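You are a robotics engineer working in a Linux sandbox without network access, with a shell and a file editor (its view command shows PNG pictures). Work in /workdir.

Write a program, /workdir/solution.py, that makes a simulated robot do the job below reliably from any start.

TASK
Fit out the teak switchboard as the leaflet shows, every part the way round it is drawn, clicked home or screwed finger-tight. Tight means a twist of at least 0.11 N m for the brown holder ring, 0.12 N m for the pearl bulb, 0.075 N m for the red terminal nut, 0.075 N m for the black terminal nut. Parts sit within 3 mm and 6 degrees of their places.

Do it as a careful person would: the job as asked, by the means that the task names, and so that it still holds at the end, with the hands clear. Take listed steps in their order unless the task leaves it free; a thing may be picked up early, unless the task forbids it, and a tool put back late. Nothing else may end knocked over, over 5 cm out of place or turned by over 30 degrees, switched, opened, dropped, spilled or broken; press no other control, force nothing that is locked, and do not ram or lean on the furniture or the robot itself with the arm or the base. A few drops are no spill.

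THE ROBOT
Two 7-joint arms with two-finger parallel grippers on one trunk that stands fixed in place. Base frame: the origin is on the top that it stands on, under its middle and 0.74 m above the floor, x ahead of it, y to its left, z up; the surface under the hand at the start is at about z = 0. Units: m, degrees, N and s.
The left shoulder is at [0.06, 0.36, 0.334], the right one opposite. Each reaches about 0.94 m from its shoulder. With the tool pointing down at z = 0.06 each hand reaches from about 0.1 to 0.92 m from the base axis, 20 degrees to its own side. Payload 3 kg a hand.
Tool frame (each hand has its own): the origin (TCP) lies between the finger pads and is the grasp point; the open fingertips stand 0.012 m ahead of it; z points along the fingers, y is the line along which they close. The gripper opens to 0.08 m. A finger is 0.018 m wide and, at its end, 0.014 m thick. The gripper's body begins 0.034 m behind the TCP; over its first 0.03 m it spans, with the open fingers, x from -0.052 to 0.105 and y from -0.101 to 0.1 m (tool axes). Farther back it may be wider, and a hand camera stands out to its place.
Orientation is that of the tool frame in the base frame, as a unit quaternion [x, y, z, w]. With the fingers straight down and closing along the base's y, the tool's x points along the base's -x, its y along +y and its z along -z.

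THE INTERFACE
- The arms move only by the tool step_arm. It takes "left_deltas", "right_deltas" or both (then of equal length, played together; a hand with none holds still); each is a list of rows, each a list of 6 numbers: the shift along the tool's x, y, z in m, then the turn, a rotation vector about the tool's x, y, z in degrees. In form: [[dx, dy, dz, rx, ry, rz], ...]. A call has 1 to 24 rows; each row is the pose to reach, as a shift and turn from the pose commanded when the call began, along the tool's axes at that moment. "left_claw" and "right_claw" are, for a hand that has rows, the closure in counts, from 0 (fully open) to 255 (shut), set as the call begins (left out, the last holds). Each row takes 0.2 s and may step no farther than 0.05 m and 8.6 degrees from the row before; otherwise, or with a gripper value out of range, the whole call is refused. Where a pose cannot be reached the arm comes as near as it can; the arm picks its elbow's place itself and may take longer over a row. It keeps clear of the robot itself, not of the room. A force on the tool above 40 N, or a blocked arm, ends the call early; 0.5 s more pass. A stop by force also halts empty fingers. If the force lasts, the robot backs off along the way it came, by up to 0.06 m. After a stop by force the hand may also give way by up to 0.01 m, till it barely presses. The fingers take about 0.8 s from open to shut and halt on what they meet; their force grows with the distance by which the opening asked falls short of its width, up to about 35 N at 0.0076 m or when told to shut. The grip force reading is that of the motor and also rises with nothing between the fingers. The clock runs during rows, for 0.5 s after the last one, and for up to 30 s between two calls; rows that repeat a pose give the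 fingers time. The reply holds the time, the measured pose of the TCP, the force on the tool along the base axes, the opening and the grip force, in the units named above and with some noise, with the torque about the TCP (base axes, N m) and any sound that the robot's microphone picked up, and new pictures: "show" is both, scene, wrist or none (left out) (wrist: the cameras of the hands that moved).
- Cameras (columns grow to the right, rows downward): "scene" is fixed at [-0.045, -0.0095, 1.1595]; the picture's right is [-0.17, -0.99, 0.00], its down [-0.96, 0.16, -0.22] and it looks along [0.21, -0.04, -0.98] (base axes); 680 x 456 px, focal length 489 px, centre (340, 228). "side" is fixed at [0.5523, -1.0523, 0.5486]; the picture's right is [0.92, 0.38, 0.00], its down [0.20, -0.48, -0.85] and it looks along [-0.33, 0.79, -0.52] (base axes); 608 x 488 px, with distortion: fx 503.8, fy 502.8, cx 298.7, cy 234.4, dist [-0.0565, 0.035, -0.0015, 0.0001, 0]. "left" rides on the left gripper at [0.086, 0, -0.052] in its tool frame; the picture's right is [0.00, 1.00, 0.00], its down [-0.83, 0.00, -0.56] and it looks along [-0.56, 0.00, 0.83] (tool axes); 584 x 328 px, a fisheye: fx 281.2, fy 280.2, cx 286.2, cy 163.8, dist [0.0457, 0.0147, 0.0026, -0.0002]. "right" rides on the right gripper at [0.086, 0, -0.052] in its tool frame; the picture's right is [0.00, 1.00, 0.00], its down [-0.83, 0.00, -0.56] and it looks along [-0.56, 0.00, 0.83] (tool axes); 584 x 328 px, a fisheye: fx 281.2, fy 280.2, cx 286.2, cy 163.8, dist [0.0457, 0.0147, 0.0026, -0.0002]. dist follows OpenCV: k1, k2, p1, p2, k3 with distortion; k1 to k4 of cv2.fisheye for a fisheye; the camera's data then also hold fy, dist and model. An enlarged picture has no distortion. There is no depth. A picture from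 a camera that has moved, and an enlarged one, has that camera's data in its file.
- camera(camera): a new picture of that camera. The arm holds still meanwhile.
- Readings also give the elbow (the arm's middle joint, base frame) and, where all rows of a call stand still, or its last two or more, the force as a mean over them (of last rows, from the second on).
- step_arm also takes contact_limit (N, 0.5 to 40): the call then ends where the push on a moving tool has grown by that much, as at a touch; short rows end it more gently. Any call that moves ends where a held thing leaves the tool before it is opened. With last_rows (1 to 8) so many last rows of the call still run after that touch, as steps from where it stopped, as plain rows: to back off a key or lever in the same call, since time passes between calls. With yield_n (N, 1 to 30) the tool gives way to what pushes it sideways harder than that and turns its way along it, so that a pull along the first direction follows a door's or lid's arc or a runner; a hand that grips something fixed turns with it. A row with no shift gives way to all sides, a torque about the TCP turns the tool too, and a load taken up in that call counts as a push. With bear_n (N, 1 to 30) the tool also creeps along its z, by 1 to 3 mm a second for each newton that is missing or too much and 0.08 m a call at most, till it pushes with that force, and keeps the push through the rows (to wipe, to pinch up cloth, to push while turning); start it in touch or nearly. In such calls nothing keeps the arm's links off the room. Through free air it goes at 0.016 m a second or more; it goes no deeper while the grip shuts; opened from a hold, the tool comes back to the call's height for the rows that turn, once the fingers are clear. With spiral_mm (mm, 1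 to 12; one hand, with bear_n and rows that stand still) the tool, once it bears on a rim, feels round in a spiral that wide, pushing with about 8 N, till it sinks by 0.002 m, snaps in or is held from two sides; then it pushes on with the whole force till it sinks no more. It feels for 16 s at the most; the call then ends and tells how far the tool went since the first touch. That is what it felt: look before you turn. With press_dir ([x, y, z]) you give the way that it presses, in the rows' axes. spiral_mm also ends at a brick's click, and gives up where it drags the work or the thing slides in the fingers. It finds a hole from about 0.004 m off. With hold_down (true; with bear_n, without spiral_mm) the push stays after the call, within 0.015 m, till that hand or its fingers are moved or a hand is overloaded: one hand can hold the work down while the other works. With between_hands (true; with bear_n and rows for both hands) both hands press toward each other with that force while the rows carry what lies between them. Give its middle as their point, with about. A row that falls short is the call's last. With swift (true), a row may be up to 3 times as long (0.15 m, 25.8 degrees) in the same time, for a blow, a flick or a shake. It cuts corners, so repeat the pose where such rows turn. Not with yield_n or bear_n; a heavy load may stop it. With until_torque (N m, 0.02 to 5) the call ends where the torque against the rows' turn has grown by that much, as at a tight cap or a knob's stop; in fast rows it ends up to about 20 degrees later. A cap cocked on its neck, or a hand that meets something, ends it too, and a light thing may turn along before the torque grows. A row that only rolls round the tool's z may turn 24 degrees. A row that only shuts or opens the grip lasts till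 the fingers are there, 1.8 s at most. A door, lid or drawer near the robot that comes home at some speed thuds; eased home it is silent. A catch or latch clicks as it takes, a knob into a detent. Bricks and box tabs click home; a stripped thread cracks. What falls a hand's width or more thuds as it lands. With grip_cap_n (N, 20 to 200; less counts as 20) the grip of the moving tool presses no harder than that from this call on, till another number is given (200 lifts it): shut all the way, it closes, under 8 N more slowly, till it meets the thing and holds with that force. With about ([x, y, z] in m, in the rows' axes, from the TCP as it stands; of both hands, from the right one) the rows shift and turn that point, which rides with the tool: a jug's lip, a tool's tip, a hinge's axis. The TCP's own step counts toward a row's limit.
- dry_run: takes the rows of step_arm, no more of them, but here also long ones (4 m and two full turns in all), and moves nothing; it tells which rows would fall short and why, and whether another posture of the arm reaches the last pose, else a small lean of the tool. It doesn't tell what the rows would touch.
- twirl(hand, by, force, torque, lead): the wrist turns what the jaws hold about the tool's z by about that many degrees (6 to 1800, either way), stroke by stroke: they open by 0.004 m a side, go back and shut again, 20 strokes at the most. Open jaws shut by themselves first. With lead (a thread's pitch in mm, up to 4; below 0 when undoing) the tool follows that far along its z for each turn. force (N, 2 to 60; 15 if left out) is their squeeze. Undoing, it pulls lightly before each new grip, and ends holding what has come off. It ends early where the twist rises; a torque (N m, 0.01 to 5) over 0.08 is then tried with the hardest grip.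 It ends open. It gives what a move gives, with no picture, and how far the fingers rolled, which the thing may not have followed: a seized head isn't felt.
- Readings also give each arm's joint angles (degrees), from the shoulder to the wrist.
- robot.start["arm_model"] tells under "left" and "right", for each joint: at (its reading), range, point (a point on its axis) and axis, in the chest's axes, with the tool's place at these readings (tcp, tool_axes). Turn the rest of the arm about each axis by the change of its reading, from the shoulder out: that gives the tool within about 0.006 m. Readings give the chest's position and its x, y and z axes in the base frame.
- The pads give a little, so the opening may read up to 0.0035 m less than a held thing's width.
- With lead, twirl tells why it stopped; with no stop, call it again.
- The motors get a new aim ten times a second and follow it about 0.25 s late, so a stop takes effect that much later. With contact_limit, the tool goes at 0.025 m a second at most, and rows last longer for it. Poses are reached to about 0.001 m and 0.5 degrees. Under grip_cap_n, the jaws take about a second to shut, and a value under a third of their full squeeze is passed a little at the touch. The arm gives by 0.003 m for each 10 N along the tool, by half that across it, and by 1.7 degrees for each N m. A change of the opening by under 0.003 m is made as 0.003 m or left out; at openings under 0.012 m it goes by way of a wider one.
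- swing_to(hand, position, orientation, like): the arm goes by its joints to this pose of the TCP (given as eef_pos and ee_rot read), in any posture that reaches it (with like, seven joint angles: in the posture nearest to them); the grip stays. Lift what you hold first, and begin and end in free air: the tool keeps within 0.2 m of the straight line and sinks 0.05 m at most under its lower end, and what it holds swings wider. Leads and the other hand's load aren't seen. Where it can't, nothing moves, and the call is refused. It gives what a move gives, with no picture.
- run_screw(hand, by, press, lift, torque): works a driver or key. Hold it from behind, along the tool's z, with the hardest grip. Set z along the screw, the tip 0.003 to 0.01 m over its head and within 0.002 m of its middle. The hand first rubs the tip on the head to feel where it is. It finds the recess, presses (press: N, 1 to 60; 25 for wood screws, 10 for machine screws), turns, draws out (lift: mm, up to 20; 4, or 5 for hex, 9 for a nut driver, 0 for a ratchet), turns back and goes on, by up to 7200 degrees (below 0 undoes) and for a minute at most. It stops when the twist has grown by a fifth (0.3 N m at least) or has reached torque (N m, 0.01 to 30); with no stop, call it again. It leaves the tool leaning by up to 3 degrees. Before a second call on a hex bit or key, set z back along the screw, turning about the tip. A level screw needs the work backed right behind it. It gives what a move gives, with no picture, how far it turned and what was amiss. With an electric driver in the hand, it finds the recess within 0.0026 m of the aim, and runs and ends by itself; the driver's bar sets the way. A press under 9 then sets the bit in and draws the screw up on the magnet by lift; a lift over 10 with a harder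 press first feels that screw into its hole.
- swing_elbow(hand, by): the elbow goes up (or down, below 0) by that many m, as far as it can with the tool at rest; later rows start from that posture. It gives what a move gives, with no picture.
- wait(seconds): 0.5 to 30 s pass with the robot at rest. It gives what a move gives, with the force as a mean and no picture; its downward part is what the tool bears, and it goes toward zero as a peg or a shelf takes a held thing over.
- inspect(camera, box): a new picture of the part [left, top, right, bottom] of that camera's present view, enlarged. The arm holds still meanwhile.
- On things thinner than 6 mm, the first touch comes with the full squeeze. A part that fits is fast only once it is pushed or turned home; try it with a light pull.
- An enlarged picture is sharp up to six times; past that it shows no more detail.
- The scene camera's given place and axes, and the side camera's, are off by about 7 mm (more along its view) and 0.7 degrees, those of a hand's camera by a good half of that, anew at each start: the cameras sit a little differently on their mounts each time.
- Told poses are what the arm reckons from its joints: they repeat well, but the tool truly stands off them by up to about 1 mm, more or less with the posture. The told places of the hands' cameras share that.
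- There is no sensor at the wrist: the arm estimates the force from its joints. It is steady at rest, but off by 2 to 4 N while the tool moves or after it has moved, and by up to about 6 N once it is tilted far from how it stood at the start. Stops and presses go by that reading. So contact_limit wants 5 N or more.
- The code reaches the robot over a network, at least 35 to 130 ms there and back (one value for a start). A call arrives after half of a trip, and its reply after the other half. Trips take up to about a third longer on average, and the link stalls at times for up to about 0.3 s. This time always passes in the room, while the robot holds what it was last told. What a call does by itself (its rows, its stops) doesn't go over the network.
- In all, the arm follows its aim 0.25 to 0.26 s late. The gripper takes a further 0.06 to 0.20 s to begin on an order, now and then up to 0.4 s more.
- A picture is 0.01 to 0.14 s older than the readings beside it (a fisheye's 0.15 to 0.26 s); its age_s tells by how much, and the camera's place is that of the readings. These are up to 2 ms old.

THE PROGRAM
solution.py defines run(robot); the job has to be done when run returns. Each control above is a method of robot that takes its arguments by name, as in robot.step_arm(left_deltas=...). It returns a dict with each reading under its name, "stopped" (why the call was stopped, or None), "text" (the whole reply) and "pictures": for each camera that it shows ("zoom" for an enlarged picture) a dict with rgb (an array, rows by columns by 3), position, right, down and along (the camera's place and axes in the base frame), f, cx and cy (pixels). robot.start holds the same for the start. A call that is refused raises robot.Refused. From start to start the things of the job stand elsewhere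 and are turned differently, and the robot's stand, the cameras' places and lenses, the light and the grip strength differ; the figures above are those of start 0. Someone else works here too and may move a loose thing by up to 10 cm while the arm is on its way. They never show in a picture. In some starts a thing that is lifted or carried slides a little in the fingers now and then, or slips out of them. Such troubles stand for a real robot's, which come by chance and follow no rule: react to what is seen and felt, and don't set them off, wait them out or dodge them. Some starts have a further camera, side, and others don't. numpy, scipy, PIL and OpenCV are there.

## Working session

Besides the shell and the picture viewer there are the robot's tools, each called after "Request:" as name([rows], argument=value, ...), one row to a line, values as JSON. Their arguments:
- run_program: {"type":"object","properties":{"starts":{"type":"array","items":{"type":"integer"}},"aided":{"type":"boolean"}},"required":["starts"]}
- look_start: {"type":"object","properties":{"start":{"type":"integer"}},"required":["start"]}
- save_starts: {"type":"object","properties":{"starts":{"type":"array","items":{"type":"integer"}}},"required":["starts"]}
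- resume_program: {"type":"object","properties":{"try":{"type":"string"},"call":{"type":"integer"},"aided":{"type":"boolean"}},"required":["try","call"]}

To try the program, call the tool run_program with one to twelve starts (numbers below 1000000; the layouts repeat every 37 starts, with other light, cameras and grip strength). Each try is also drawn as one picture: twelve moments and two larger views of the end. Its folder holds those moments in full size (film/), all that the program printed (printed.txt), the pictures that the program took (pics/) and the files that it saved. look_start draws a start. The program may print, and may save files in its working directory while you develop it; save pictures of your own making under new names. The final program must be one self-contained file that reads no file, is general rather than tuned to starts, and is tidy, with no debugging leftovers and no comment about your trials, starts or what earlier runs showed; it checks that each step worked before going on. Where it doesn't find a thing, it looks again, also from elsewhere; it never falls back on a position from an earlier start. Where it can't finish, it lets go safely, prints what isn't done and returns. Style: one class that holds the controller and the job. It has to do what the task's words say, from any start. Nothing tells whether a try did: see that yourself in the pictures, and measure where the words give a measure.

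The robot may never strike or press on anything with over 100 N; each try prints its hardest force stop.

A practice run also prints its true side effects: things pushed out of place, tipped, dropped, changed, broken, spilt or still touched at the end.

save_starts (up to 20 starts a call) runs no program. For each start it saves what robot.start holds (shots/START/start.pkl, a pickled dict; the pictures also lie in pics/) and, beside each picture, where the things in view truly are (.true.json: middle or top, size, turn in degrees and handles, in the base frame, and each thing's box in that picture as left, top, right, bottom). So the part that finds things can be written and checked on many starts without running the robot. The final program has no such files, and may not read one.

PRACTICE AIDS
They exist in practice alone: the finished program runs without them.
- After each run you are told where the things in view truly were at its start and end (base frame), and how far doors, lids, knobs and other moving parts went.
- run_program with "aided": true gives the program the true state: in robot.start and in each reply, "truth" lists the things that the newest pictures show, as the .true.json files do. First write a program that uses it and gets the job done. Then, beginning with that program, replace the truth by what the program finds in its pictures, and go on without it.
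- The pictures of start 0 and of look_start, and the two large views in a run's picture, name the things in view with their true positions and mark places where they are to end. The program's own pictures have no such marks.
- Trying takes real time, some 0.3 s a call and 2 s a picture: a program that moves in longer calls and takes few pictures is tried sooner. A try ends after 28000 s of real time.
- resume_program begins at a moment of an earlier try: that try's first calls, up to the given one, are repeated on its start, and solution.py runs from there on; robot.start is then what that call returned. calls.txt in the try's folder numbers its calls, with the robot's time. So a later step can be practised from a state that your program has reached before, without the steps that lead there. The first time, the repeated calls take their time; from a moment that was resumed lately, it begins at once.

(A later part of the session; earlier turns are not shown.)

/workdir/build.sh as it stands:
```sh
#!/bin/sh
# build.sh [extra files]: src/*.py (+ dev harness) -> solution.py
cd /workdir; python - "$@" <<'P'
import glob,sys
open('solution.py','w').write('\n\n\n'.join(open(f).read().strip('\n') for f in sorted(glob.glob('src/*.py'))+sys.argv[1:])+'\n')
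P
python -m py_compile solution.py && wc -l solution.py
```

```bash
cd /workdir; cat src/h_robot.py
```

```text
# ---------------------------------------------------------------- the controller and the job

MOUNT = shift(0.086, 0, -0.052) @ turn(y=-34.25) @ turn(z=90)   # a hand's camera in its tool frame
SIGHT = turn(y=-26)[:3, 2]              # the middle of what that camera sees past the fingers
# Where a hand looks over the table from: its bearing and distance from its shoulder, and its tilt.
LOOKOUTS = ((-65, 0.33, 26), (-42, 0.47, 12), (-8, 0.47, 12), (0, 0.33, 26), (30, 0.47, 12), (65, 0.33, 26))
LOOKOUT_HEIGHT = 0.38
WIDE_OPEN = 0.0805
ATTEMPTS = 10                           # for each part


def placed(things):
    return [(SHAPES[thing.kind].solids, thing.pose) for thing in things if thing.pose is not None]


class Fitter:
    """Drives the robot through the leaflet's steps. A step that goes wrong raises RuntimeError."""

    def __init__(self, robot):
        self.robot = robot
        self.readings = robot.start
        self.arms = {hand: read_arm(robot.start["arm_model"][hand], robot.start["chest position"]) for hand in HANDS}
        self.fixtures = [(TRUNK, UPRIGHT)] + [(ARM_FOOT, shift(*arm.shoulder[:2])) for arm in self.arms.values()]
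        self.relief = np.zeros(MAP_CELLS, np.float32)
        for solids, pose in self.fixtures:
            pile_up(self.relief, solids, pose, 5 * MM if solids is TRUNK else 20 * MM)
        self.board = None
        # For each camera: the error of its mount, the colour it gives to grey and where it sees the board.
        self.eyes = {hand: Record(error=np.eye(4), grey=np.ones(3), board=None) for hand in HANDS}
        # A thing that is `tumbled` may be any way up; one that is `loose` may lean on something.
        unknown = Record(pose=None, lost=True, fitted=False, tumbled=False, loose=0.0, seat=None)
        self.parts = [amended(unknown, kind=seat.kind, seat=seat, tumbled=seat.kind == "tester") for seat in SEATS]
        self.round_rest = amended(unknown, kind="round rest")
        self.things = [*self.parts, self.round_rest, amended(unknown, kind="square rest")]
        self.mirages = []                               # sightings that a close look did not bear out
        self.snags = {hand: [] for hand in HANDS}       # poses of a hand that did not work out
        self.hand = HANDS[0]                            # the hand at work; the other one is parked
        self.bound_for = None                           # the grasp or set-down that it is making for
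        self.load = None

    # ------------------------------------------------------------ moving

    def call(self, control, **arguments):
        try:
            reply = getattr(self.robot, control)(**arguments)
        except self.robot.Refused as refusal:
            raise RuntimeError(f"{control} was refused: {refusal}") from None
        if "left_eef_pos" in reply:
            self.readings = reply
        return reply

    @property
    def tool(self):
        pose = shift(*self.readings[self.hand + "_eef_pos"])
        pose[:3, :3] = Rotation.from_quat(self.readings[self.hand + "_ee_rot"]).as_matrix()
        return pose

    @property
    def opening(self):
        return self.readings[self.hand + "_grip_width"]

    def others(self, thing):
        return [other for other in self.things if other is not thing]

    def room(self, without=None):
        """What the planning has to know of the surroundings."""
        relief = self.relief.copy()
        for solids, pose in placed(self.others(without)):
            pile_up(relief, solids, pose)
        return Record(layers=widen(relief), arms=self.arms, snags=self.snags, board=self.board)

    def rows(self, poses):
        changes = inverse(self.tool) @ np.array(poses)
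        return {self.hand + "_deltas": [[*change[:3, 3].tolist(), *rotation_vector(change).tolist()] for change in changes]}

    def shortfall(self, hand, goal):
        """How far the robot's own body would keep a hand from a pose close by; 0 for poses elsewhere."""
        if hand != self.hand or goal[0, 3] > 0.3 or not close(self.tool, goal, 0.15, 60):
            return 0.0
        text = self.call("dry_run", **self.rows([withdrawn(goal, 0.04), goal]))["text"]
        return max((float(length) + MM * float(angle) + MM
                    for length, angle in re.findall(r"short by ([\d.]+) m and ([\d.]+)", text)), default=0.0)

    def step(self, poses, opening=None, **options):
        """One call that takes the hand through some poses."""
        if opening is not None:
            options[self.hand + "_claw"] = int(np.clip(round(255 * (1 - opening / WIDE_OPEN)), 0, 255))
        return self.call("step_arm", **self.rows(poses), **options)

    def follow(self, poses, goal, **options):
        """Go through some poses and come to rest at a goal. Only a touch that was asked for may end that early."""
        poses = [*poses, goal, goal]
        for first in range(0, len(poses), 24):
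            piece = poses[first:first + 24]
            stopped = self.step(piece, **options)["stopped"]
            self.check_load()
            if stopped and "contact_limit" in options:
                return
            if stopped or not close(self.tool, piece[-1], 0.012, 3):
                raise RuntimeError(f"the {self.hand} hand did not get through: {stopped or 'it fell short'}")

    def slide(self, goal, stride=0.02, **options):
        self.follow(paced(np.array([self.tool, goal]), stride), goal, **options)

    def feel(self, goal, by_way_of=None):
        """Go gently toward a pose till something is touched; returns the distance that is left."""
        corner = self.tool if by_way_of is None else by_way_of
        self.follow(paced(np.array([self.tool, corner, goal]), 3.5 * MM), goal, contact_limit=7)
        return apart(self.tool, goal)[0]

    def travel(self, goal, floor=0.0, opening=None):
        cargo = np.zeros((0, 3))
        if self.load:
            cargo = carry(inverse(self.load.grasp), skin(SHAPES[self.load.thing.kind].solids, 0.012))
        rows = route(self.room(), self.hand, self.tool, goal, max(self.opening, opening or 0), cargo, floor)
        self.follow(rows, goal, opening=opening)

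    def lookout(self, bearing, distance, tilt):
        shoulder = self.arms[self.hand].shoulder
        return (shift(*shoulder[:2], LOOKOUT_HEIGHT) @ turn(z=np.sign(shoulder[1]) * bearing)
                @ shift(distance) @ turn(y=tilt) @ DOWN)

    def park(self):
        home = self.lookout(*LOOKOUTS[-1])
        if not close(self.tool, home, 0.02, 5):
            self.travel(home, LOOKOUT_HEIGHT if self.board is None else 0.2)

    def use(self, hand):
        if hand != self.hand:
            self.park()
            self.hand = hand

        self.step([self.tool], opening)

    def check_load(self):
        if self.load and self.opening < 0.005:
            thing, self.load = self.load.thing, None
            thing.lost = thing.tumbled = True
            self.bound_for = None
            raise RuntimeError(f"the {thing.kind} slipped out of the fingers")

    def let_go(self, pose, gap):
        """Open the fingers and leave the load at a pose."""
        load, self.load = self.load, None
        load.thing.pose, load.thing.loose = pose, 0.0
        self.set_grip(load.width + 2 * gap)

    # ------------------------------------------------------------ looking

    def look(self, point, radius):
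        """An enlarged picture, by the working hand's camera, of what lies about a point."""
        lens = self.robot.start["pictures"][self.hand]
        size = np.array(lens["rgb"].shape[1::-1])
        ray = carry(inverse(self.tool @ MOUNT), point)
        middle = np.clip((lens["cx"], lens["cy"]) + lens["f"] * unit(ray[:2]) * np.arccos(unit(ray)[2]), 40, size - 40)
        half = np.minimum(lens["f"] * np.arctan(radius / np.linalg.norm(ray)), np.minimum(middle, size - middle))
        box = [int(edge) for edge in (*middle - half, *middle + half)]
        view = make_view(self.call("inspect", camera=self.hand, box=box)["pictures"]["zoom"])
        view.eye, view.fingers = self.eyes[self.hand], [(fingers(self.opening), self.tool)]
        view.pose = view.told @ view.eye.error
        return view

    def cargo(self):
        return [(SHAPES[self.load.thing.kind].solids, self.tool @ inverse(self.load.grasp))] if self.load else []

    def sweep(self, swerve):
        """Pictures of the whole table by both hands; swerve turns their lookouts aside."""
        views = []
        for hand in (self.hand, *set(HANDS) - {self.hand}):
            self.use(hand)
            for bearing, distance, tilt in LOOKOUTS:
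                self.travel(self.lookout(bearing + swerve, distance, tilt), LOOKOUT_HEIGHT, WIDE_OPEN)
                views.append(self.look(carry(self.tool, MOUNT[:3, 3] + SIGHT), 0.6))
        return views

    def circle_board(self, swerve):
        """Pictures of the board by the working hand, from all the sides that it can get to."""
        arm, middle, views = self.arms[self.hand], self.board[:3, 3], []
        bearing = np.degrees(np.arctan2(*(middle - arm.shoulder)[1::-1]))
        for roll, tilt in ((50, 15), (-20, 26), (-90, 5), (-160, 0)):
            ways = [Record(hand=self.hand, opening=WIDE_OPEN, cost=(abs(rolled) + abs(tilted)) / 10,
                           grasp=turn(z=bearing - arm.sense * (roll + rolled + swerve)) @ turn(y=tilt + tilted)
                           @ DOWN @ shift(*-(MOUNT[:3, 3] + 0.27 * SIGHT)))
                    for rolled in range(-30, 31, 15) for tilted in range(-30, 31, 10)]
            for way in possible(self.room(), ways, shift(*middle))[:1]:
                self.travel(shift(*middle) @ way.grasp, 0.2)
                views.append(self.look(middle, 0.15))
        return views

    def get_bearings(self, swerve):
        """Find the board and the leaflet, learn how the cameras sit, and find the parts."""
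        for self.hand in sorted(HANDS, key=lambda hand: -self.readings[hand + "_eef_pos"][2]):
            self.park()
        views = self.sweep(swerve)
        board, support = find_board(views)
        if support < 0.35:
            raise RuntimeError("the board is not to be seen")
        leaflet, _ = find_leaflet(views, board)
        self.board = board
        pile_up(self.relief, [*LEAFLET.solids, BEHIND_LEAFLET], leaflet, 3 * MM)
        for hand in HANDS:
            self.use(hand)
            eye, nearer = self.eyes[hand], self.circle_board(swerve)
            views += nearer
            eye.board, eye.error, support = calibrate(
                [view for view in views if view.eye is eye and glimpse(view, board[:3, 3])[1]], board)
            if support < 0.6 or not nearer:
                raise RuntimeError(f"the {hand} camera does not show the board clearly")
        self.board = between(*(eye.board for eye in self.eyes.values()), [0.5])[0]
        for view in views:
            view.pose = view.told @ view.eye.error
        leaflet, _ = find_leaflet(views, self.board)
        for fixture in ((BOARD.solids, self.board), (LEAFLET.solids, leaflet)):
            self.fixtures.append(fixture)
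            pile_up(self.relief, *fixture)
        for eye in self.eyes.values():
            grey = np.median(np.vstack([self.see_table(view) for view in views if view.eye is eye]), 0)
            eye.grey = grey / grey.mean()
        self.take_stock(views, thorough=True)

    def see_table(self, view):
        """Mark where a view shows the table; returns the colours there."""
        view.depth = depth_of(view, self.fixtures + view.fingers + self.cargo())
        view.table = depth_of(view, [([TABLE], self.board)]) < view.depth
        return cv2.resize(view.rgb, view.table.shape[::-1], interpolation=cv2.INTER_AREA)[view.table]

    def take_stock(self, views, thorough):
        """Check the loose things that some views should show, and look in them for those that are lost."""
        for view in views:
            self.see_table(view)
            study(view, view.table, view.eye.grey)
        for thing in self.things:
            if thing.pose is not None and not thing.fitted:
                clear = [amended(view, depth=np.minimum(view.depth, depth_of(view, placed(self.others(thing)))))
                         for view in views if glimpse(view, middle_of(thing))[1]]
                if any(likeness(view, SHAPES[thing.kind], thing.pose, np.zeros((1, 3)))[1] > 0.9 for view in clear):
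                    thing.lost = sighting(clear, thing.kind, thing.pose).merit < 0.35 or (thing.lost and thorough)
        lost = [thing for thing in self.things if thing.lost]
        for thing, one in zip(lost, self.hunt(views, lost, thorough)):
            if one:
                thing.pose, thing.loose, thing.lost = one.pose, one.loose, False
                thing.tumbled |= lean(one.pose) > 20

    def hunt(self, views, lost, thorough):
        """A sighting, or None, for each lost thing: standing, else lying, else leaning, else on the board."""
        found, chosen = [], [None] * len(lost)
        for stage, enough in enumerate((1, 1, 0.7, 0.55)[:4 if thorough else 2]):
            settled = [one and (one.merit > enough or not thing.tumbled) for thing, one in zip(lost, chosen)]
            kinds = {thing.kind for thing, sure in zip(lost, settled) if not sure and (thing.seat or stage == 0)}
            known = [thing for thing in self.things if not thing.lost] + list(itertools.compress(chosen, settled))
            for view in views if kinds else []:
                ground = view.table if stage < 3 else depth_of(view, [(BOARD.solids, self.board)]) < FAR
                view.unexplained = cv2.resize(np.float32(ground & (depth_of(view, placed(known)) == FAR)), tuple(view.size // 2))
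            for kind in sorted(kinds):
                form = SHAPES[kind]
                raised = [shift(z=BOARD_HEIGHT) @ stance for stance in form.attitudes + form.leanings]
                stances = (form.attitudes[:1], form.attitudes[1:], form.leanings, raised)[stage]
                for one in sightings(views, kind, stances, 10 * (stage > 1)):
                    one.merit *= self.credit(one, known) * (1 if thorough else 0.85) * (0.9 if one.loose else 1)
                    found.append(one)
            chosen = share_out(found, [thing.kind for thing in lost])
        return chosen

    def credit(self, one, known):
        """How far to believe a sighting: not at all inside something else, and less where one has misled."""
        middle = middle_of(one)
        for solids, pose in self.fixtures + placed(thing for thing in known if "rest" not in thing.kind):
            if any((body.planes @ inverse(pose) @ (*middle, 1)).max() < 3 * MM for body in solids):
                return 0.0
        return 0.7 ** sum(mirage.kind == one.kind and np.linalg.norm(middle_of(mirage) - middle) < 0.01
                          and mirage.pose[:3, 2] @ one.pose[:3, 2] > 0.9 for mirage in self.mirages)

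    def search(self, thing):
        """Look for a lost thing all over the table and the board, each time from other places."""
        for swerve in (0, 12, -10):
            self.take_stock(self.sweep(swerve) + self.circle_board(swerve), thorough=True)
            if not thing.lost:
                return
        raise LookupError(f"the {thing.kind} is nowhere to be seen")

    def look_at(self, thing):
        view = self.look(middle_of(thing), SHAPES[thing.kind].radius + 0.02)
        view.depth = depth_of(view, self.fixtures + view.fingers + placed(self.others(thing)))
        return view

    def measure(self, thing, views, changes=()):
        """Measure where a thing rests; changes are turns of it that might suit the views better."""
        form = SHAPES[thing.kind]
        fits = [fit_resting(views, form, pose, (5, 4, 3, 2, 1.2, 1), thing.loose)
                for pose in (thing.pose, *(turned_over(thing, change) for change in changes))]
        pose, support = max(fits, key=lambda fit: fit[1] + 0.04 * (fit is fits[0]))
        if support < 0.42:
            self.mirages.append(amended(thing))
            thing.lost = True
            raise RuntimeError(f"the {thing.kind} is not where it seemed to be")
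        thing.pose = pose

    def examine(self, thing):
        """From above a thing, see that it is still there and which way up and round it is. Returns the view."""
        form, expected = SHAPES[thing.kind], middle_of(thing)
        self.take_stock([self.look(expected, 0.18)], thorough=False)
        if np.linalg.norm(middle_of(thing) - expected) > 0.015:
            raise RuntimeError(f"the {thing.kind} has moved")
        changes = [turn(y=flip) @ turn(z=spin) for flip in (0, 180) for spin in range(0, form.alike or 90, 90)]
        for again in (False, True):
            if again:
                self.travel(shift(z=0.02) @ self.tool @ shift(x=-0.04))
            view = self.look_at(thing)
            self.measure(thing, [view], changes[1:] if thing.tumbled else ())
            thing.lost = False
            if not len(form.ink):
                return view
            pose, clearness = read_ink([view], form, thing.pose)
            if clearness > 0.06 and (form.alike or lean(pose) < 20):
                thing.pose = turned_over(thing, inverse(thing.pose) @ pose)
                self.measure(thing, [view])
            if clearness > 0.06 or lean(pose) > 20:
                return view
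        if thing.tumbled:
            thing.pose = turned_over(thing, turn(y=180))
        raise RuntimeError(f"the face of the {thing.kind} is not to be seen")

    def see_load(self):
        """See how the load sits in the fingers. Returns the view."""
        load, form = self.load, SHAPES[self.load.thing.kind]
        view = self.look(carry(self.tool @ inverse(load.grasp), form.middle / 2), form.radius + 0.04)
        view.depth = depth_of(view, self.fixtures + view.fingers + placed(self.things))
        held, support = fit_held(view, form, self.tool, inverse(load.grasp))
        if support > 0.5:
            load.grasp = inverse(held)
        return view

    # ------------------------------------------------------------ handling

    def choose(self, thing):
        """The best way to take a thing, or None: to fit it if that goes well from where it is, else to move it."""
        room, choices = self.room(without=thing), []
        for search in (None, *SEARCHES):
            if search:
                ways = possible(room, ways_to_lift(SHAPES[thing.kind], thing.pose, *search), thing.pose)
                ways = ways_to_move(room, thing, ways, self.rests_for(thing))
            else:
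                ways = possible(room, ways_to_fit(room, thing.seat), thing.pose)
            for way in ways:
                way.cost += apart(self.tool, thing.pose @ way.grasp)[1] / 400 if way.hand == self.hand else 0.5
            for way in ranked(ways)[:25]:
                short = self.shortfall(way.hand, thing.pose @ way.grasp) / MM
                choices = ranked([*choices, amended(way, cost=way.cost + short, strain=way.strain + short)])
                if not short:
                    break
            if choices and choices[0].strain < 3.3:
                break
        return choices[0] if choices else None

    def rests_for(self, thing):
        rest = self.round_rest
        return [rest.pose[:3, 3]] if thing.kind == "bulb" and not rest.lost else []

    def next_to_take(self, part):
        """The part and a way to take it or, if it is hemmed in, the same for a neighbour."""
        neighbours = [other for other in self.parts if not other.fitted and not other.lost]
        for thing in sorted(neighbours, key=lambda other: np.linalg.norm(middle_of(other) - middle_of(part)))[:4]:
            way = self.choose(thing)
            if way:
                return thing, way
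        part.lost = True
        raise RuntimeError(f"neither hand can get at the {part.kind}")

    def pick(self, thing, way):
        """Take a thing, measuring it on the way down."""
        self.use(way.hand)
        self.bound_for = thing.pose @ way.grasp
        self.travel(withdrawn(self.bound_for, HOVER), opening=way.opening)
        first = self.examine(thing)
        way = self.choose(thing)
        if not way:
            raise RuntimeError(f"the {thing.kind} is hemmed in")
        self.use(way.hand)
        self.bound_for = thing.pose @ way.grasp
        if not close(self.tool, withdrawn(self.bound_for, HOVER), 0.004, 3):
            self.travel(withdrawn(self.bound_for, HOVER))
        reach = 0.016 - carry(inverse(way.grasp), SHAPES[thing.kind].corners)[:, 2].min()
        self.slide(withdrawn(self.bound_for, reach + 0.012), opening=way.opening)
        second = self.look_at(thing)
        self.measure(thing, [second])
        if thing.loose or self.tool[2, 0] < -0.1:
            self.measure(thing, [first, second])
        grasp = thing.pose @ way.grasp
        if self.feel(grasp, by_way_of=withdrawn(grasp, reach)) > (4 if way.goal is None else 2.5) * MM:
            raise RuntimeError(f"the fingers met something on their way to the {thing.kind}")
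        self.set_grip(0)
        if self.opening < 0.008 or (way.goal is not None and not -4.5 * MM < self.opening - way.width < 2 * MM):
            self.set_grip(way.opening)
            raise RuntimeError(f"the fingers missed the {thing.kind}")
        self.load, thing.pose = amended(way, thing=thing), None
        self.slide(withdrawn(grasp, 0.035), 0.012)
        self.bound_for = None

    def set_down(self):
        """Leave the load on a free spot of the table."""
        load, thing = self.load, self.load.thing
        moves = ways_to_move(self.room(), thing, [amended(load, cost=0)], self.rests_for(thing))
        if not moves:
            raise RuntimeError(f"there is nowhere to leave the {thing.kind}")
        place = moves[0].place
        self.bound_for = place @ load.grasp
        self.travel(withdrawn(self.bound_for, HOVER))
        self.take_stock([self.look(place[:3, 3], 0.18)], thorough=False)
        if not possible(self.room(), [load], place):
            raise RuntimeError("the spot is not free any more")
        self.see_load()
        goal = place @ load.grasp
        goal = shift(z=dip(goal, -MM) - 0.5 * MM) @ goal
        self.slide(shift(z=0.035) @ goal)
        if self.feel(goal) > 5 * MM:
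            raise RuntimeError(f"the {thing.kind} met something on its way down")
        self.let_go(grounded(SHAPES[thing.kind], place), PICK_GAP)
        thing.pose = turned_over(thing, UPRIGHT)
        self.slide(withdrawn(self.tool, 0.05), 0.012)
        self.bound_for = None

    def aim(self):
        """Bring the load just over its seat, by a picture of both. Returns the part's pose when it is home."""
        load, seat, board = self.load, self.load.thing.seat, self.eyes[self.hand].board
        self.bound_for = board @ load.goal @ load.grasp
        self.travel(shift(z=seat.depth + 0.014) @ self.bound_for)
        view = self.see_load()
        view.depth = depth_of(view, view.fingers + self.cargo() + placed(self.things))
        seen, support = fit_pose([view], BOARD, board, (1, 1, 0, 0, 0, 0), (2, 1.5, 1))
        home = (seen if support > 0.5 else board) @ load.goal
        self.feel(shift(z=seat.depth + 0.002) @ home @ load.grasp)
        return home

    def press(self, force, spiral):
        """Bear down, feeling round for the way in; tells whether a click was heard."""
        reply = self.step([self.tool] * 3, bear_n=force, spiral_mm=spiral, press_dir=(-self.tool[2, :3]).tolist())
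        self.check_load()
        return any("heard" in line and ("snap" in line or "click" in line) for line in reply["text"].splitlines())

    def height_over(self, home):
        return (self.tool @ inverse(self.load.grasp) - home)[2, 3]

    def push_home(self):
        """Push the load into its seat till it clicks."""
        thing = self.load.thing
        for spiral in (3, 5, 7):
            home = self.aim()
            clicked = self.press(28, spiral)
            if not clicked and self.height_over(home) < thing.seat.depth - 3 * MM:
                clicked = self.press(30, 2)
            if clicked:
                self.let_go(home, SEAT_GAP)
                return
            self.feel(shift(z=thing.seat.depth + 0.004) @ home @ self.load.grasp)
            if self.height_over(home) < 4 * MM:
                self.let_go(home, SEAT_GAP)
                return
        raise RuntimeError(f"the {thing.kind} does not click home")

    def screw_home(self):
        """Set the load on its thread and turn it till it is tight."""
        load, thing, thread = self.load, self.load.thing, self.load.thing.seat.thread
        square = load.grasp
        for spiral in (3, 5, 7):
            home = self.aim()
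            self.feel(shift(z=thread.length - 3 * MM) @ home @ load.grasp)
            if self.height_over(home) > thread.length + 1.5 * MM:
                self.press(8, spiral)
            if self.height_over(home) < thread.length + 1.5 * MM:
                break
        else:
            raise RuntimeError(f"the {thing.kind} does not find its thread")
        if not close(load.grasp, square, 2 * MM, 2):
            self.set_grip(load.width + 2 * SEAT_GAP)
            self.slide(shift(z=thread.length) @ home @ square, 3 * MM)
        self.load, thing.pose, rolled = None, home, 0.0
        needed = 360 * thread.length / MM / thread.pitch
        for _ in range(6):
            reply = self.call("twirl", hand=self.hand, by=min(1440, 1.5 * needed - rolled + 10), force=15,
                              torque=thread.torque, lead=thread.pitch)
            rolled += abs(reply.get("fingers rolled", 0))
            tight = "torque asked" in (reply["stopped"] or "")
            if (tight and rolled > 0.7 * needed) or rolled > 1.5 * needed:
                break
        if not tight or rolled < 0.7 * needed:
            raise RuntimeError(f"the {thing.kind} does not screw home")

    def back_off(self):
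        """After a setback, remember the pose that did not work out and rise into free air."""
        if self.bound_for is not None:
            self.snags[self.hand].append(self.bound_for)
            self.bound_for = None
        with contextlib.suppress(RuntimeError):
            if self.tool[2, 3] < 0.16:
                self.slide(withdrawn(self.tool, 0.05), 0.012)

    # ------------------------------------------------------------ the job

    def persist(self, task, attempts):
        """Call task(attempt) till it tells that it is done, backing off after each setback."""
        for attempt in range(attempts):
            try:
                if task(attempt):
                    return
            except RuntimeError as setback:
                print(f"Setback: {setback}.")
                self.back_off()
        raise LookupError("no way to go on was found")

    def advance(self, part):
        """Take a part one move nearer to its seat; tells whether it is home."""
        if self.load:
            self.set_down()
        if part.lost:
            self.search(part)
        self.pick(*self.next_to_take(part))
        if self.load.thing is not part or self.load.goal is None:
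            return False
        if part.seat.thread:
            self.screw_home()
        else:
            self.push_home()
        part.fitted, self.bound_for = True, None
        self.back_off()
        return True

    def stand_clear(self):
        if self.load:
            self.set_down()
        self.park()
        return True

    def run(self):
        try:
            self.persist(lambda attempt: self.get_bearings(8 * attempt) or True, 3)
            for part in self.parts:
                self.persist(lambda attempt: self.advance(part), ATTEMPTS)
        except LookupError as failure:
            print(f"Stopped: {failure}.")
        with contextlib.suppress(LookupError):
            self.persist(lambda attempt: self.stand_clear(), 4)
        left = [part.kind for part in self.parts if not part.fitted]
        print(f"Not fitted: {', '.join(left)}." if left else "The switchboard is fitted out.")


def run(robot):
    Fitter(robot).run()
```

```bash
cd /workdir; cat src/f_room.py src/g_plans.py src/e_arm.py; cat dev/plan.py
```

```text
# ---------------------------------------------------------------- room for the hands

CELL = 2 * MM
MAP_CORNER, MAP_CELLS = np.array([-0.4, -1.1]), np.array([800, 1100])
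MARGINS = (1, 3, 6, 11)                 # in cells
BALL = unit([spot for spot in itertools.product((-1, 0, 1), (-1, 0, 1), (-1, 0)) if any(spot)])


def cell_of(points):
    return np.clip(((points[..., :2] - MAP_CORNER) / CELL).astype(int), 0, MAP_CELLS - 1)


def pile_up(relief, solids, pose, grow=0.0):
    """Raise a map of heights to the tops of some bodies, grown all round by a length."""
    back = inverse(pose)
    for body in solids:
        corners = carry(pose, body.corners)
        (top, left), (bottom, right) = cell_of(corners.min(0) - grow), cell_of(corners.max(0) + grow) + 1
        spots = MAP_CORNER + CELL * (np.mgrid[top:bottom, left:right].reshape(2, -1).T + 0.5)
        enter, leave = pierce(carry(back, np.column_stack([spots, np.full(len(spots), 2)])), -2 * back[:3, 2], body, grow)
        window = relief[top:bottom, left:right]
        window[:] = np.maximum(window, np.where(enter < leave, 2 - 2 * enter, 0).reshape(window.shape))


def widen(relief):
    """The map with everything on it grown sideways by each of the margins."""
    layers = []
    for cells in range(1, MARGINS[-1] + 1):
        relief = cv2.dilate(relief, cv2.getStructuringElement(cv2.MORPH_CROSS if cells % 2 else cv2.MORPH_RECT, (3, 3)))
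        if cells in MARGINS:
            layers.append(relief)
    return np.stack(layers, -1)


def headroom(layers, points):
    """For rows of points, how far the lowest lies above each layer of the map."""
    cells = cell_of(points)
    return (points[..., 2:].astype(np.float32) - layers[cells[..., 0], cells[..., 1]]).min(-2)


PALM_SKIN = np.vstack([skin(PALM[:-1], 14 * MM), skin(PALM[-1:], 30 * MM)])
PALM_CORNERS = np.vstack([body.corners for body in PALM[1:3]] + [PALM[0].corners[4:36:9]])
FINGER_SKIN = skin(fingers(MM), 7 * MM)


def finger_skin(tools, openings):
    """Points on the fingers for rows of tool poses and openings."""
    spread = np.sign(FINGER_SKIN) * (0, 0.5, 0) * (np.reshape(openings, (-1, 1, 1)) - MM)
    return carry_each(tools, FINGER_SKIN + spread)


def arm_skin(arm, joints, tools):
    """Points on the palm, the wrist and the forearm for rows of postures."""
    _, points, axes = forward(arm, joints)
    elbow, wrist, side = points[:, 3], points[:, 5], 0.06 * axes[:, 5]
    centres = np.stack([wrist + side, wrist - side, wrist, 0.75 * wrist + 0.25 * elbow, (wrist + elbow) / 2], 1)
    balls = (centres[:, :, None] + 0.06 * BALL).reshape(len(tools), centres.shape[1] * len(BALL), 3)
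    return np.concatenate([carry_each(tools, PALM_SKIN), balls], 1)


def slack(arm, joints):
    """How many degrees postures keep from where the arm would begin to swing its elbow aside."""
    reserve = np.array([(20, 20), (10, 10), (20, 20), (30, 3), (20, 20), (8, 20), (29, 29)])
    return np.minimum(joints - arm.limits[:, 0] - reserve[:, 0], arm.limits[:, 1] - reserve[:, 1] - joints).min(1)


def way_out(tools):
    """The direction in which hands leave a grasp: up between the fingers or, if they lean far, straight back."""
    up = unit((0, 0, 1) - tools[..., 2:3, 1] * tools[..., :3, 1])
    return np.where(tools[..., 2:3, 2] < -0.87, up, -tools[..., :3, 2])


def withdrawn(tools, distance):
    tools = tools.copy()
    tools[..., :3, 3] += distance * way_out(tools)
    return tools


def raised(tool, height):
    return withdrawn(tool, height / max(way_out(tool)[2], 0.3))


def between(start, goal, shares):
    """Poses on the straight way from one pose to another."""
    swing = rotation_vector(inverse(start) @ goal)
    return np.array([shift(*share * (goal - start)[:3, 3]) @ start @ turn(*share * swing) for share in shares])


def paced(poses, stride):
    """As many of the closely spaced poses of a way as make rows of at most one stride."""
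    distances, angles = apart(poses[:-1], poses[1:])
    way = np.r_[0, np.cumsum(np.maximum(distances / stride, angles / 7.5) + 1e-6)]
    places = np.interp(np.linspace(0, way[-1], int(way[-1] + 0.98) + 1)[1:], way, np.arange(len(poses)) - 1e-9)
    return [between(poses[int(place)], poses[int(place) + 1], [place % 1])[0] for place in places]


def route(room, hand, start, goal, opening, cargo, floor):
    """Rows that take a hand up, over everything and down to a pose; cargo holds points on what it carries."""
    arm = room.arms[hand]
    open_air = arm.shoulder * (1, 0.6, 0) + (0.42, 0, 0)
    for margin, detour, rise in itertools.product((3, 2, 1, 0), (0, 0.12), np.arange(0, 0.34, 0.03)):
        level = max(floor, min(start[2, 3], goal[2, 3])) + rise
        first, last = (raised(pose, max(0, level - pose[2, 3])) for pose in (start, goal))
        ends = np.array([shift(*detour * unit((open_air - pose[:3, 3])[:2])) @ pose for pose in (first, last)])
        swing = forward(arm, np.linspace(*solve_arm(arm, ends)[0], 40))[0]
        swing[:, 2, 3] = np.linspace(*ends[:, 2, 3], len(swing))
        shares = np.linspace(0, 1, 6)
        way = np.vstack([between(first, ends[0], shares), swing[1:-1], between(ends[1], last, shares)])
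        joints, reached = solve_arm(arm, way)
        points = np.concatenate([arm_skin(arm, joints, way), finger_skin(way, opening), carry_each(way, cargo)], 1)
        if (reached.all() or margin == 0) and headroom(room.layers, points)[:, margin].min() > 0.025:
            return paced(np.array([start, first]), 0.035) + paced(way, 0.044) + paced(np.array([last, goal]), 0.025)
    raise RuntimeError(f"the {hand} hand has no free way")
# ---------------------------------------------------------------- choosing how to hold a part

HOVER = 0.09                            # the hand looks at a part from this far above its grasp
PICK_GAP, SEAT_GAP = 5.5 * MM, 3.5 * MM  # room between each open finger and the part
PALM_GAPS = MM * np.array([3, 3, 7, 10])  # the height that the rest of a hand keeps over each layer of the map
STROKE = 160                            # how far the wrist turns a thread at a time
# Ever finer searches for a way to lift a part: the fingers' gap, the step of the tilt, the offsets and the skews.
SEARCHES = ((PICK_GAP, 9, (0,), ((0, 0),)),
            (SEAT_GAP, 3, (-1, -0.5, 0, 0.5, 1), ((0, 0),)),
            (SEAT_GAP, 3, (-1, 0, 1), tuple(itertools.product((-8, 0, 8), (-7, 0, 7)))))
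FINGER_CORNERS = np.vstack([body.corners for body in fingers(0.02)])


def effort(room, hand, tools, openings, roll_weight):
    """How awkward each pose of a hand is, by the room about it and the arm's posture; infinite if it can't be."""
    arm, costs = room.arms[hand], np.full(len(tools), np.inf)
    tips = headroom(room.layers, finger_skin(tools, openings)) < 1.2 * MM
    clear = ~tips[:, 0]
    tools, both = tools[clear], np.vstack([tools[clear], withdrawn(tools[clear], HOVER)])
    if clear.any():
        joints, reached = solve_arm(arm, both)
        spare = np.minimum(*np.split(np.where(reached, slack(arm, joints), -1), 2))
        body = np.minimum(*np.split(headroom(room.layers, arm_skin(arm, joints, both)), 2)) < PALM_GAPS
        cost = (tips[clear] @ (0, 1.5, 0.4, 0.1) + body @ (0, 0, 1.5, 0.5) + np.maximum(12 - spare, 0) / 8
                + roll_weight * np.abs(joints[:len(tools), 6] - arm.limits[6].mean()) / 400
                + np.linalg.norm(tools[:, :2, 3] - arm.shoulder[:2], axis=1) ** 2
                + 2 * (1 + tools[:, 2, 2]) + 4 * np.abs(tools[:, 2, 1]))
        for snag in room.snags[hand]:
            gap, swing = apart(tools, snag)
            cost += 6 * np.maximum(1 - gap / 0.03 - swing / 50, 0)
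        costs[clear] = np.where((spare < 0) | body[:, 1], np.inf, cost)
    return costs


def efforts(room, ways, poses, roll_weight=1):
    """The cost of each way to hold a part (rows) with the effort of doing so at each of its poses (columns)."""
    tools = np.array(poses)[None] @ np.reshape([way.grasp for way in ways], (-1, 1, 4, 4))
    openings = np.array([[way.opening] * len(poses) for way in ways])
    costs = np.full(tools.shape[:2], np.inf)
    for hand in {way.hand for way in ways}:
        hopeful = (np.array([[way.hand == hand] for way in ways]) & (tools[..., 2, 2] < -0.4) & (np.abs(tools[..., 2, 1]) < 0.6)
                   & (np.linalg.norm(tools[..., :2, 3] - room.arms[hand].shoulder[:2], axis=-1) < 0.92))
        hopeful[hopeful] = headroom(room.layers, carry_each(tools[hopeful], PALM_CORNERS))[:, 1] > PALM_GAPS[1]
        if hopeful.any():
            cases, back = np.unique(np.column_stack([tools[hopeful].reshape(-1, 16), openings[hopeful]]).round(6),
                                    axis=0, return_inverse=True)
            costs[hopeful] = np.concatenate([effort(room, hand, some[:, :16].reshape(-1, 4, 4), some[:, 16], roll_weight)
                                             for some in np.array_split(cases, 1 + len(cases) // 100)])[back.ravel()]
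    return costs + np.reshape([way.cost for way in ways], (-1, 1))


def amended(record, **changes):
    return Record(**{**vars(record), **changes})


def ways_to_hold(grasps, width, gap, cost):
    """With either hand, each of some poses of the tool in a part's frame."""
    return [Record(hand=hand, grasp=grasp, width=width, opening=width + 2 * gap, cost=cost, goal=None)
            for grasp in grasps for hand in HANDS]


def ranked(ways):
    return sorted((way for way in ways if np.isfinite(way.cost)), key=lambda way: way.cost)


def possible(room, ways, pose):
    """Those of the ways that can take a part in a pose, the cheapest first; strain is their cost so far."""
    costs = efforts(room, ways, [pose]).ravel()
    return ranked(amended(way, cost=cost, strain=cost) for way, cost in zip(ways, costs) if cost < np.inf)


def ways_to_fit(room, seat):
    """The ways to hold a part that take it to its seat; each one's goal is the part's pose on the board."""
    form = SHAPES[seat.kind]
    ways = [way for hold in form.holds
            for way in ways_to_hold(hold.frames @ DOWN @ shift(z=-PAD_AHEAD), hold.width, SEAT_GAP, 0)]
    goals = np.array([seat.pose @ turn(z=angle) for angle in range(0, 360, form.period or 15)])
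    poses = shift(z=1.5 * MM) @ room.board @ goals
    costs = efforts(room, ways, poses)
    if seat.thread:
        costs += efforts(room, ways, poses @ turn(z=-STROKE / 2), roll_weight=30) / 2
    ways = ranked(amended(way, goal=goals[row.argmin()], cost=row.min()) for way, row in zip(ways, costs))
    return [amended(way, opening=way.width + 2 * PICK_GAP, cost=way.cost - ways[0].cost) for way in ways]


def dip(tools, level=0.0):
    """How far hands have to rise for their fingers to clear a level."""
    return np.maximum(0, level + 2 * MM - tools[..., 2, 3] - (tools[..., 2, :3] @ FINGER_CORNERS.T).min(-1))


def ways_to_lift(form, pose, gap, step, offsets, skews):
    """The ways to take a part that rests in a pose.

    The tool tilts about the closing line in steps; the pads may sit off the middle by some shares of
    their play, and the closing line may be skewed by some pairs of a slope and a turn.
    """
    tilts = np.array([turn(y=tilt) @ shift(z=-PAD_AHEAD) for tilt in range(0, 360, step)])
    corners, ways = carry(pose, form.corners), []
    for rank, hold in enumerate(form.spare_holds):
        for frame, offset, (slope, twist) in itertools.product(pose @ hold.frames, offsets, skews):
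            along = unit(np.cross(frame[:3, 1], (0, 0, 1)))
            play = 0.42 * np.ptp(corners @ along) if hold.flat else 5.5 * MM
            tools = shift(*offset * play * along) @ about(frame[:3, 3], turn(*slope * along) @ turn(z=twist)) @ frame @ tilts
            rises = dip(tools, corners[:, 2].min() + hold.width / 2 * abs(tools[0, 2, 1]))
            tools[:, 2, 3] += rises
            depths = (tools[:, :3, 2] * tools[:, :3, 3]).sum(1) - (tools[:, :3, 2] @ corners.T).min(1)
            tools = tools[(tools[:, 2, 2] < -0.4) & (rises < 8 * MM) & (depths < 30 * MM)]
            ways += ways_to_hold(inverse(pose) @ tools, hold.width, gap,
                                 0.2 * rank + abs(offset) + (abs(slope) + abs(twist)) / 7)
    return ways


def ways_to_leave(form, ways, stance):
    """Those of the ways that can leave a part in a stance; a squat part may tip the last bit by itself.

    Their grasps become the tool's pose over the spot, and their goals the part's.
    """
    squat = form.middle[2] < 0.01
    for way in ways:
        for tip in (0, -9, 9, -18, 18) if squat else (0,):
            goal = grounded(form, stance @ way.grasp @ turn(y=tip) @ inverse(way.grasp))
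            fall = dip(goal @ way.grasp)
            tool = shift(z=fall) @ goal @ way.grasp
            if tool[2, 2] < -0.4 and fall < (3 if squat else 0.5) * MM and carry(tool, PALM_CORNERS)[:, 2].min() > PALM_GAPS[1]:
                yield amended(way, grasp=tool, goal=shift(z=fall) @ goal, taken=way,
                              cost=way.cost + abs(tip) / 9 + 3 * (1 + tool[2, 2]))
                break


def free_spots(room):
    """Places on the table with room about them, the best first."""
    clear = CELL * cv2.distanceTransform(np.uint8(room.layers[..., 0] <= 0), cv2.DIST_L2, 3)
    grid = carry(room.board, np.mgrid[-0.48:0.48:0.015, -0.28:0.2:0.015, -BOARD_HEIGHT:0].reshape(3, -1).T)
    widths = clear[tuple(cell_of(grid).T)]
    reaches = np.array([np.linalg.norm((grid - arm.shoulder)[:, :2], axis=1) for arm in room.arms.values()])
    spots = []
    for index in np.argsort(0.1 * np.abs(reaches - 0.48).min(0) - np.minimum(widths, 0.08)):
        if widths[index] > 0.04 and all(np.linalg.norm(grid[index] - spot) > 0.06 for spot in spots):
            spots.append(grid[index])
    return spots


def ways_to_move(room, thing, ways, rests):
    """Those of the ways that move a thing to where it is easier to fit, the best first, each with its place there.

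    It is stood on its foot if that goes well, else laid so that it can be stood up next.
    """
    form, moves = SHAPES[thing.kind], []
    stand, spots = form.attitudes[0], [*rests, *free_spots(room)]
    for stance in form.attitudes:
        leaves = {}
        for way in ranked(itertools.islice(ways_to_leave(form, ways, stance), 150)):
            leaves.setdefault((way.hand, round(way.grasp[2, 0], 1)), []).append(way)
        if not leaves or (moves and moves[0].cost < 8):
            continue
        nexts = ways_to_fit(room, thing.seat) if stance is stand else [
            amended(way.taken, cost=way.cost + 3)
            for way in ways_to_leave(form, ways_to_lift(form, stance, *SEARCHES[0]), stand)]
        firsts = [amended(alike[0], cost=0) for alike in leaves.values()]
        places, costs = [], []
        for rank, spot in enumerate(spots):
            turned = np.array([shift(*spot) @ turn(z=angle) for angle in range(0, 360, 30)])
            onward = efforts(room, nexts, turned @ stance).min(0, initial=100)
            costs.append(efforts(room, firsts, turned) + onward + 0.1 * rank - 4 * (rank < len(rests)))
            places.extend(turned)
            if sum(cost.min() < 100 for cost in costs) > 4:
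                break
        moves = ranked(moves + [amended(way.taken, cost=way.cost + row.min(), place=places[row.argmin()] @ way.goal)
                                for alike, row in zip(leaves.values(), np.hstack(costs)) for way in alike])
    return moves
# ---------------------------------------------------------------- the arms

DOWN = turn(y=180)                      # the tool pointing down, its camera toward the robot


def read_arm(model, chest):
    """An arm's joints in the base frame."""
    tool = shift(*(np.array(model["tcp"]) + chest))
    tool[:3, :3] = Rotation.from_matrix(np.transpose(model["tool_axes"])).as_matrix()
    points = np.array(model["point"]) + chest
    return Record(at=np.array(model["at"]), limits=np.array(model["range"]), points=points,
                  axes=unit(model["axis"]), tool=tool, shoulder=points[0], sense=np.sign(model["axis"][0][2]))


def forward(arm, joints):
    """Tool poses, joint points and joint axes for rows of joint angles."""
    angles = np.radians(np.atleast_2d(joints) - arm.at)
    chain = np.tile(np.eye(4), (len(angles), 1, 1))
    points, axes = [], []
    for point, axis, angle in zip(arm.points, arm.axes, angles.T):
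        points.append(chain[:, :3, :3] @ point + chain[:, :3, 3])
        axes.append(chain[:, :3, :3] @ axis)
        cross = np.cross(np.eye(3), axis)
        link = np.tile(np.eye(4), (len(angles), 1, 1))
        link[:, :3, :3] += np.sin(angle)[:, None, None] * cross + (1 - np.cos(angle))[:, None, None] * (cross @ cross)
        link[:, :3, 3] = point - link[:, :3, :3] @ point
        chain = chain @ link
    return chain @ arm.tool, np.stack(points, 1), np.stack(axes, 1)


def solve_arm(arm, tools):
    """Joint angles with the elbow up for each tool pose, and whether they reach it."""
    flange = tools[:, :3, 3] - 0.2 * tools[:, :3, 2] - arm.shoulder
    azimuth = np.degrees(np.arctan2(flange[:, 1], flange[:, 0]))
    roll = np.degrees(np.arctan2(-tools[:, 0, 1] - tools[:, 1, 0], tools[:, 1, 1] - tools[:, 0, 0]))
    joints = np.tile([0.0, 20.0, 0.0, 125.0, 0.0, 40.0, 0.0], (len(tools), 1))
    middle = arm.limits[6].mean()
    joints[:, 0] = arm.sense * azimuth
    joints[:, 6] = middle + wrap(arm.sense * (azimuth - roll) - middle)
    for step in range(16):
        reached, points, axes = forward(arm, joints)
        error = np.hstack([tools[:, :3, 3] - reached[:, :3, 3],
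                           0.15 * np.cross(reached[:, :3, :3], tools[:, :3, :3], axis=1).sum(2)])
        slopes = np.concatenate([np.cross(axes, reached[:, None, :3, 3] - points), 0.3 * axes], 2)
        upright = np.diag([0, 0, 0.004, 0, 0.001, 0, 0]) * (step < 11)
        pull = slopes @ error[:, :, None] - (np.radians(joints) @ upright)[:, :, None]
        change = np.degrees(np.linalg.solve(slopes @ slopes.transpose(0, 2, 1) + upright + 1e-4 * np.eye(7), pull))[..., 0]
        change *= 25 / np.maximum(25, np.abs(change).max(1, keepdims=True))
        joints = np.clip(joints + change, *arm.limits.T)
    return joints, np.linalg.norm(error, axis=1) < 1 * MM
# planning only, perception replaced by truth
exec(open('/workdir/dev/sim.py').read())
class Blind(Fitter):
    def get_bearings(s,sw):
        R=s.robot; s.board=R.B
        for s.hand in HANDS: s.park()
        pile_up(s.relief,[*LEAFLET.solids,BEHIND_LEAFLET],R.L,3*MM); pile_up(s.relief,BOARD.solids,R.B)
        for h in HANDS: s.use(h); s.eyes[h].board=R.B; print(len(s.circle_board(0)),end='')
        left=list(R.T)
        for t in s.things:
            i=[u.kind for u in left].index(t.kind); t.true=left.pop(i); t.pose=t.true.pose; t.lost=False
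    def look(s,*a): pass
    def take_stock(s,*a,**k): pass
    def examine(s,t): t.pose=t.true.pose
    def look_at(s,t): pass
    def measure(s,t,*a): t.pose=t.true.pose
    def see_load(s): pass
    def search(s,t): print(' GIVEUP',t.kind,t.true.pose[:2,3].round(3),end=''); raise KeyboardInterrupt
    def advance(s,p):
        s.part=p
        try: return super().advance(p)
        except KeyboardInterrupt: p.fitted=True; p.pose=p.true.pose=s.board@p.seat.pose; p.true.home=True; return True
    def aim(s):
        l=s.load; s.travel(shift(z=l.thing.seat.depth+.002)@s.board@l.goal@l.grasp); return s.board@l.goal
    def pick(s,t,w):
        if t is not s.part: print(' [nb]',end='')
        if w.goal is None or w.cost>3.5: print(f" {t.kind[:3]}{t.kind.split()[-1][0]}{'*' if w.goal is None else ':'}{w.cost:.0f}",end='')
        super().pick(t,w)
import builtins; said=set()
def print(*a,end=' '):
    if a and str(a[0]).startswith(('!!','Setb')):
        if (n,*a[:2]) in said: return
        said.add((n,*a[:2]))
    if not(a and str(a[0]).startswith(('The sw','Not f'))): builtins.print(*a,end=end,flush=True)
for n in map(int,sys.argv[1:]):
    t=time.time(); S=Sim(n); print(f'\n{n}:'); Blind(S).run(); print(f" ({S.st['time_s']:.0f}s {time.time()-t:.0f})")
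```

```bash
cd /workdir; export OMP_NUM_THREADS=1 OPENBLAS_NUM_THREADS=1; ./build.sh dev/harness.py; (timeout 400 python dev/sim.py 0 > /tmp/sim0.txt 2>&1 &) ; timeout 200 python dev/plan.py 10 2>&1 | tail -20; sleep 60; tail -12 /tmp/sim0.txt
```

```text
1795 solution.py

10: 44 whis*4 outo*3 redn*4 blan*4 bluc*3 test*6 test*3Setback: the right hand has no free way. Stopped: no way to go on was found.  (858s 77) [404 p114 1086s] PICK bulb right fit 0.4 cpu 75
   rest [0.1 0.2] 0 1.0
[407 p116 1088s]   measured 
   rest [0. 0.] 0 1.0
[409 p117 1090s]   measured 
[412 p117 1096s]   took right 43.7 lean 0 [  0 -27   0 147   0  60   0]
   held [0. 0. 0.] 0.0 0.87
[414 p118 1100s]   load 
   board [-0.2 -0. ] 0.79
[417 p118 1167s]    twirl  rose to the torque asked for [] 950.0 [ 415.8 -117.1  111.6] 52.7
The switchboard is fitted out.
sim 1175 real 80 pics 118 MB 263 left []
```

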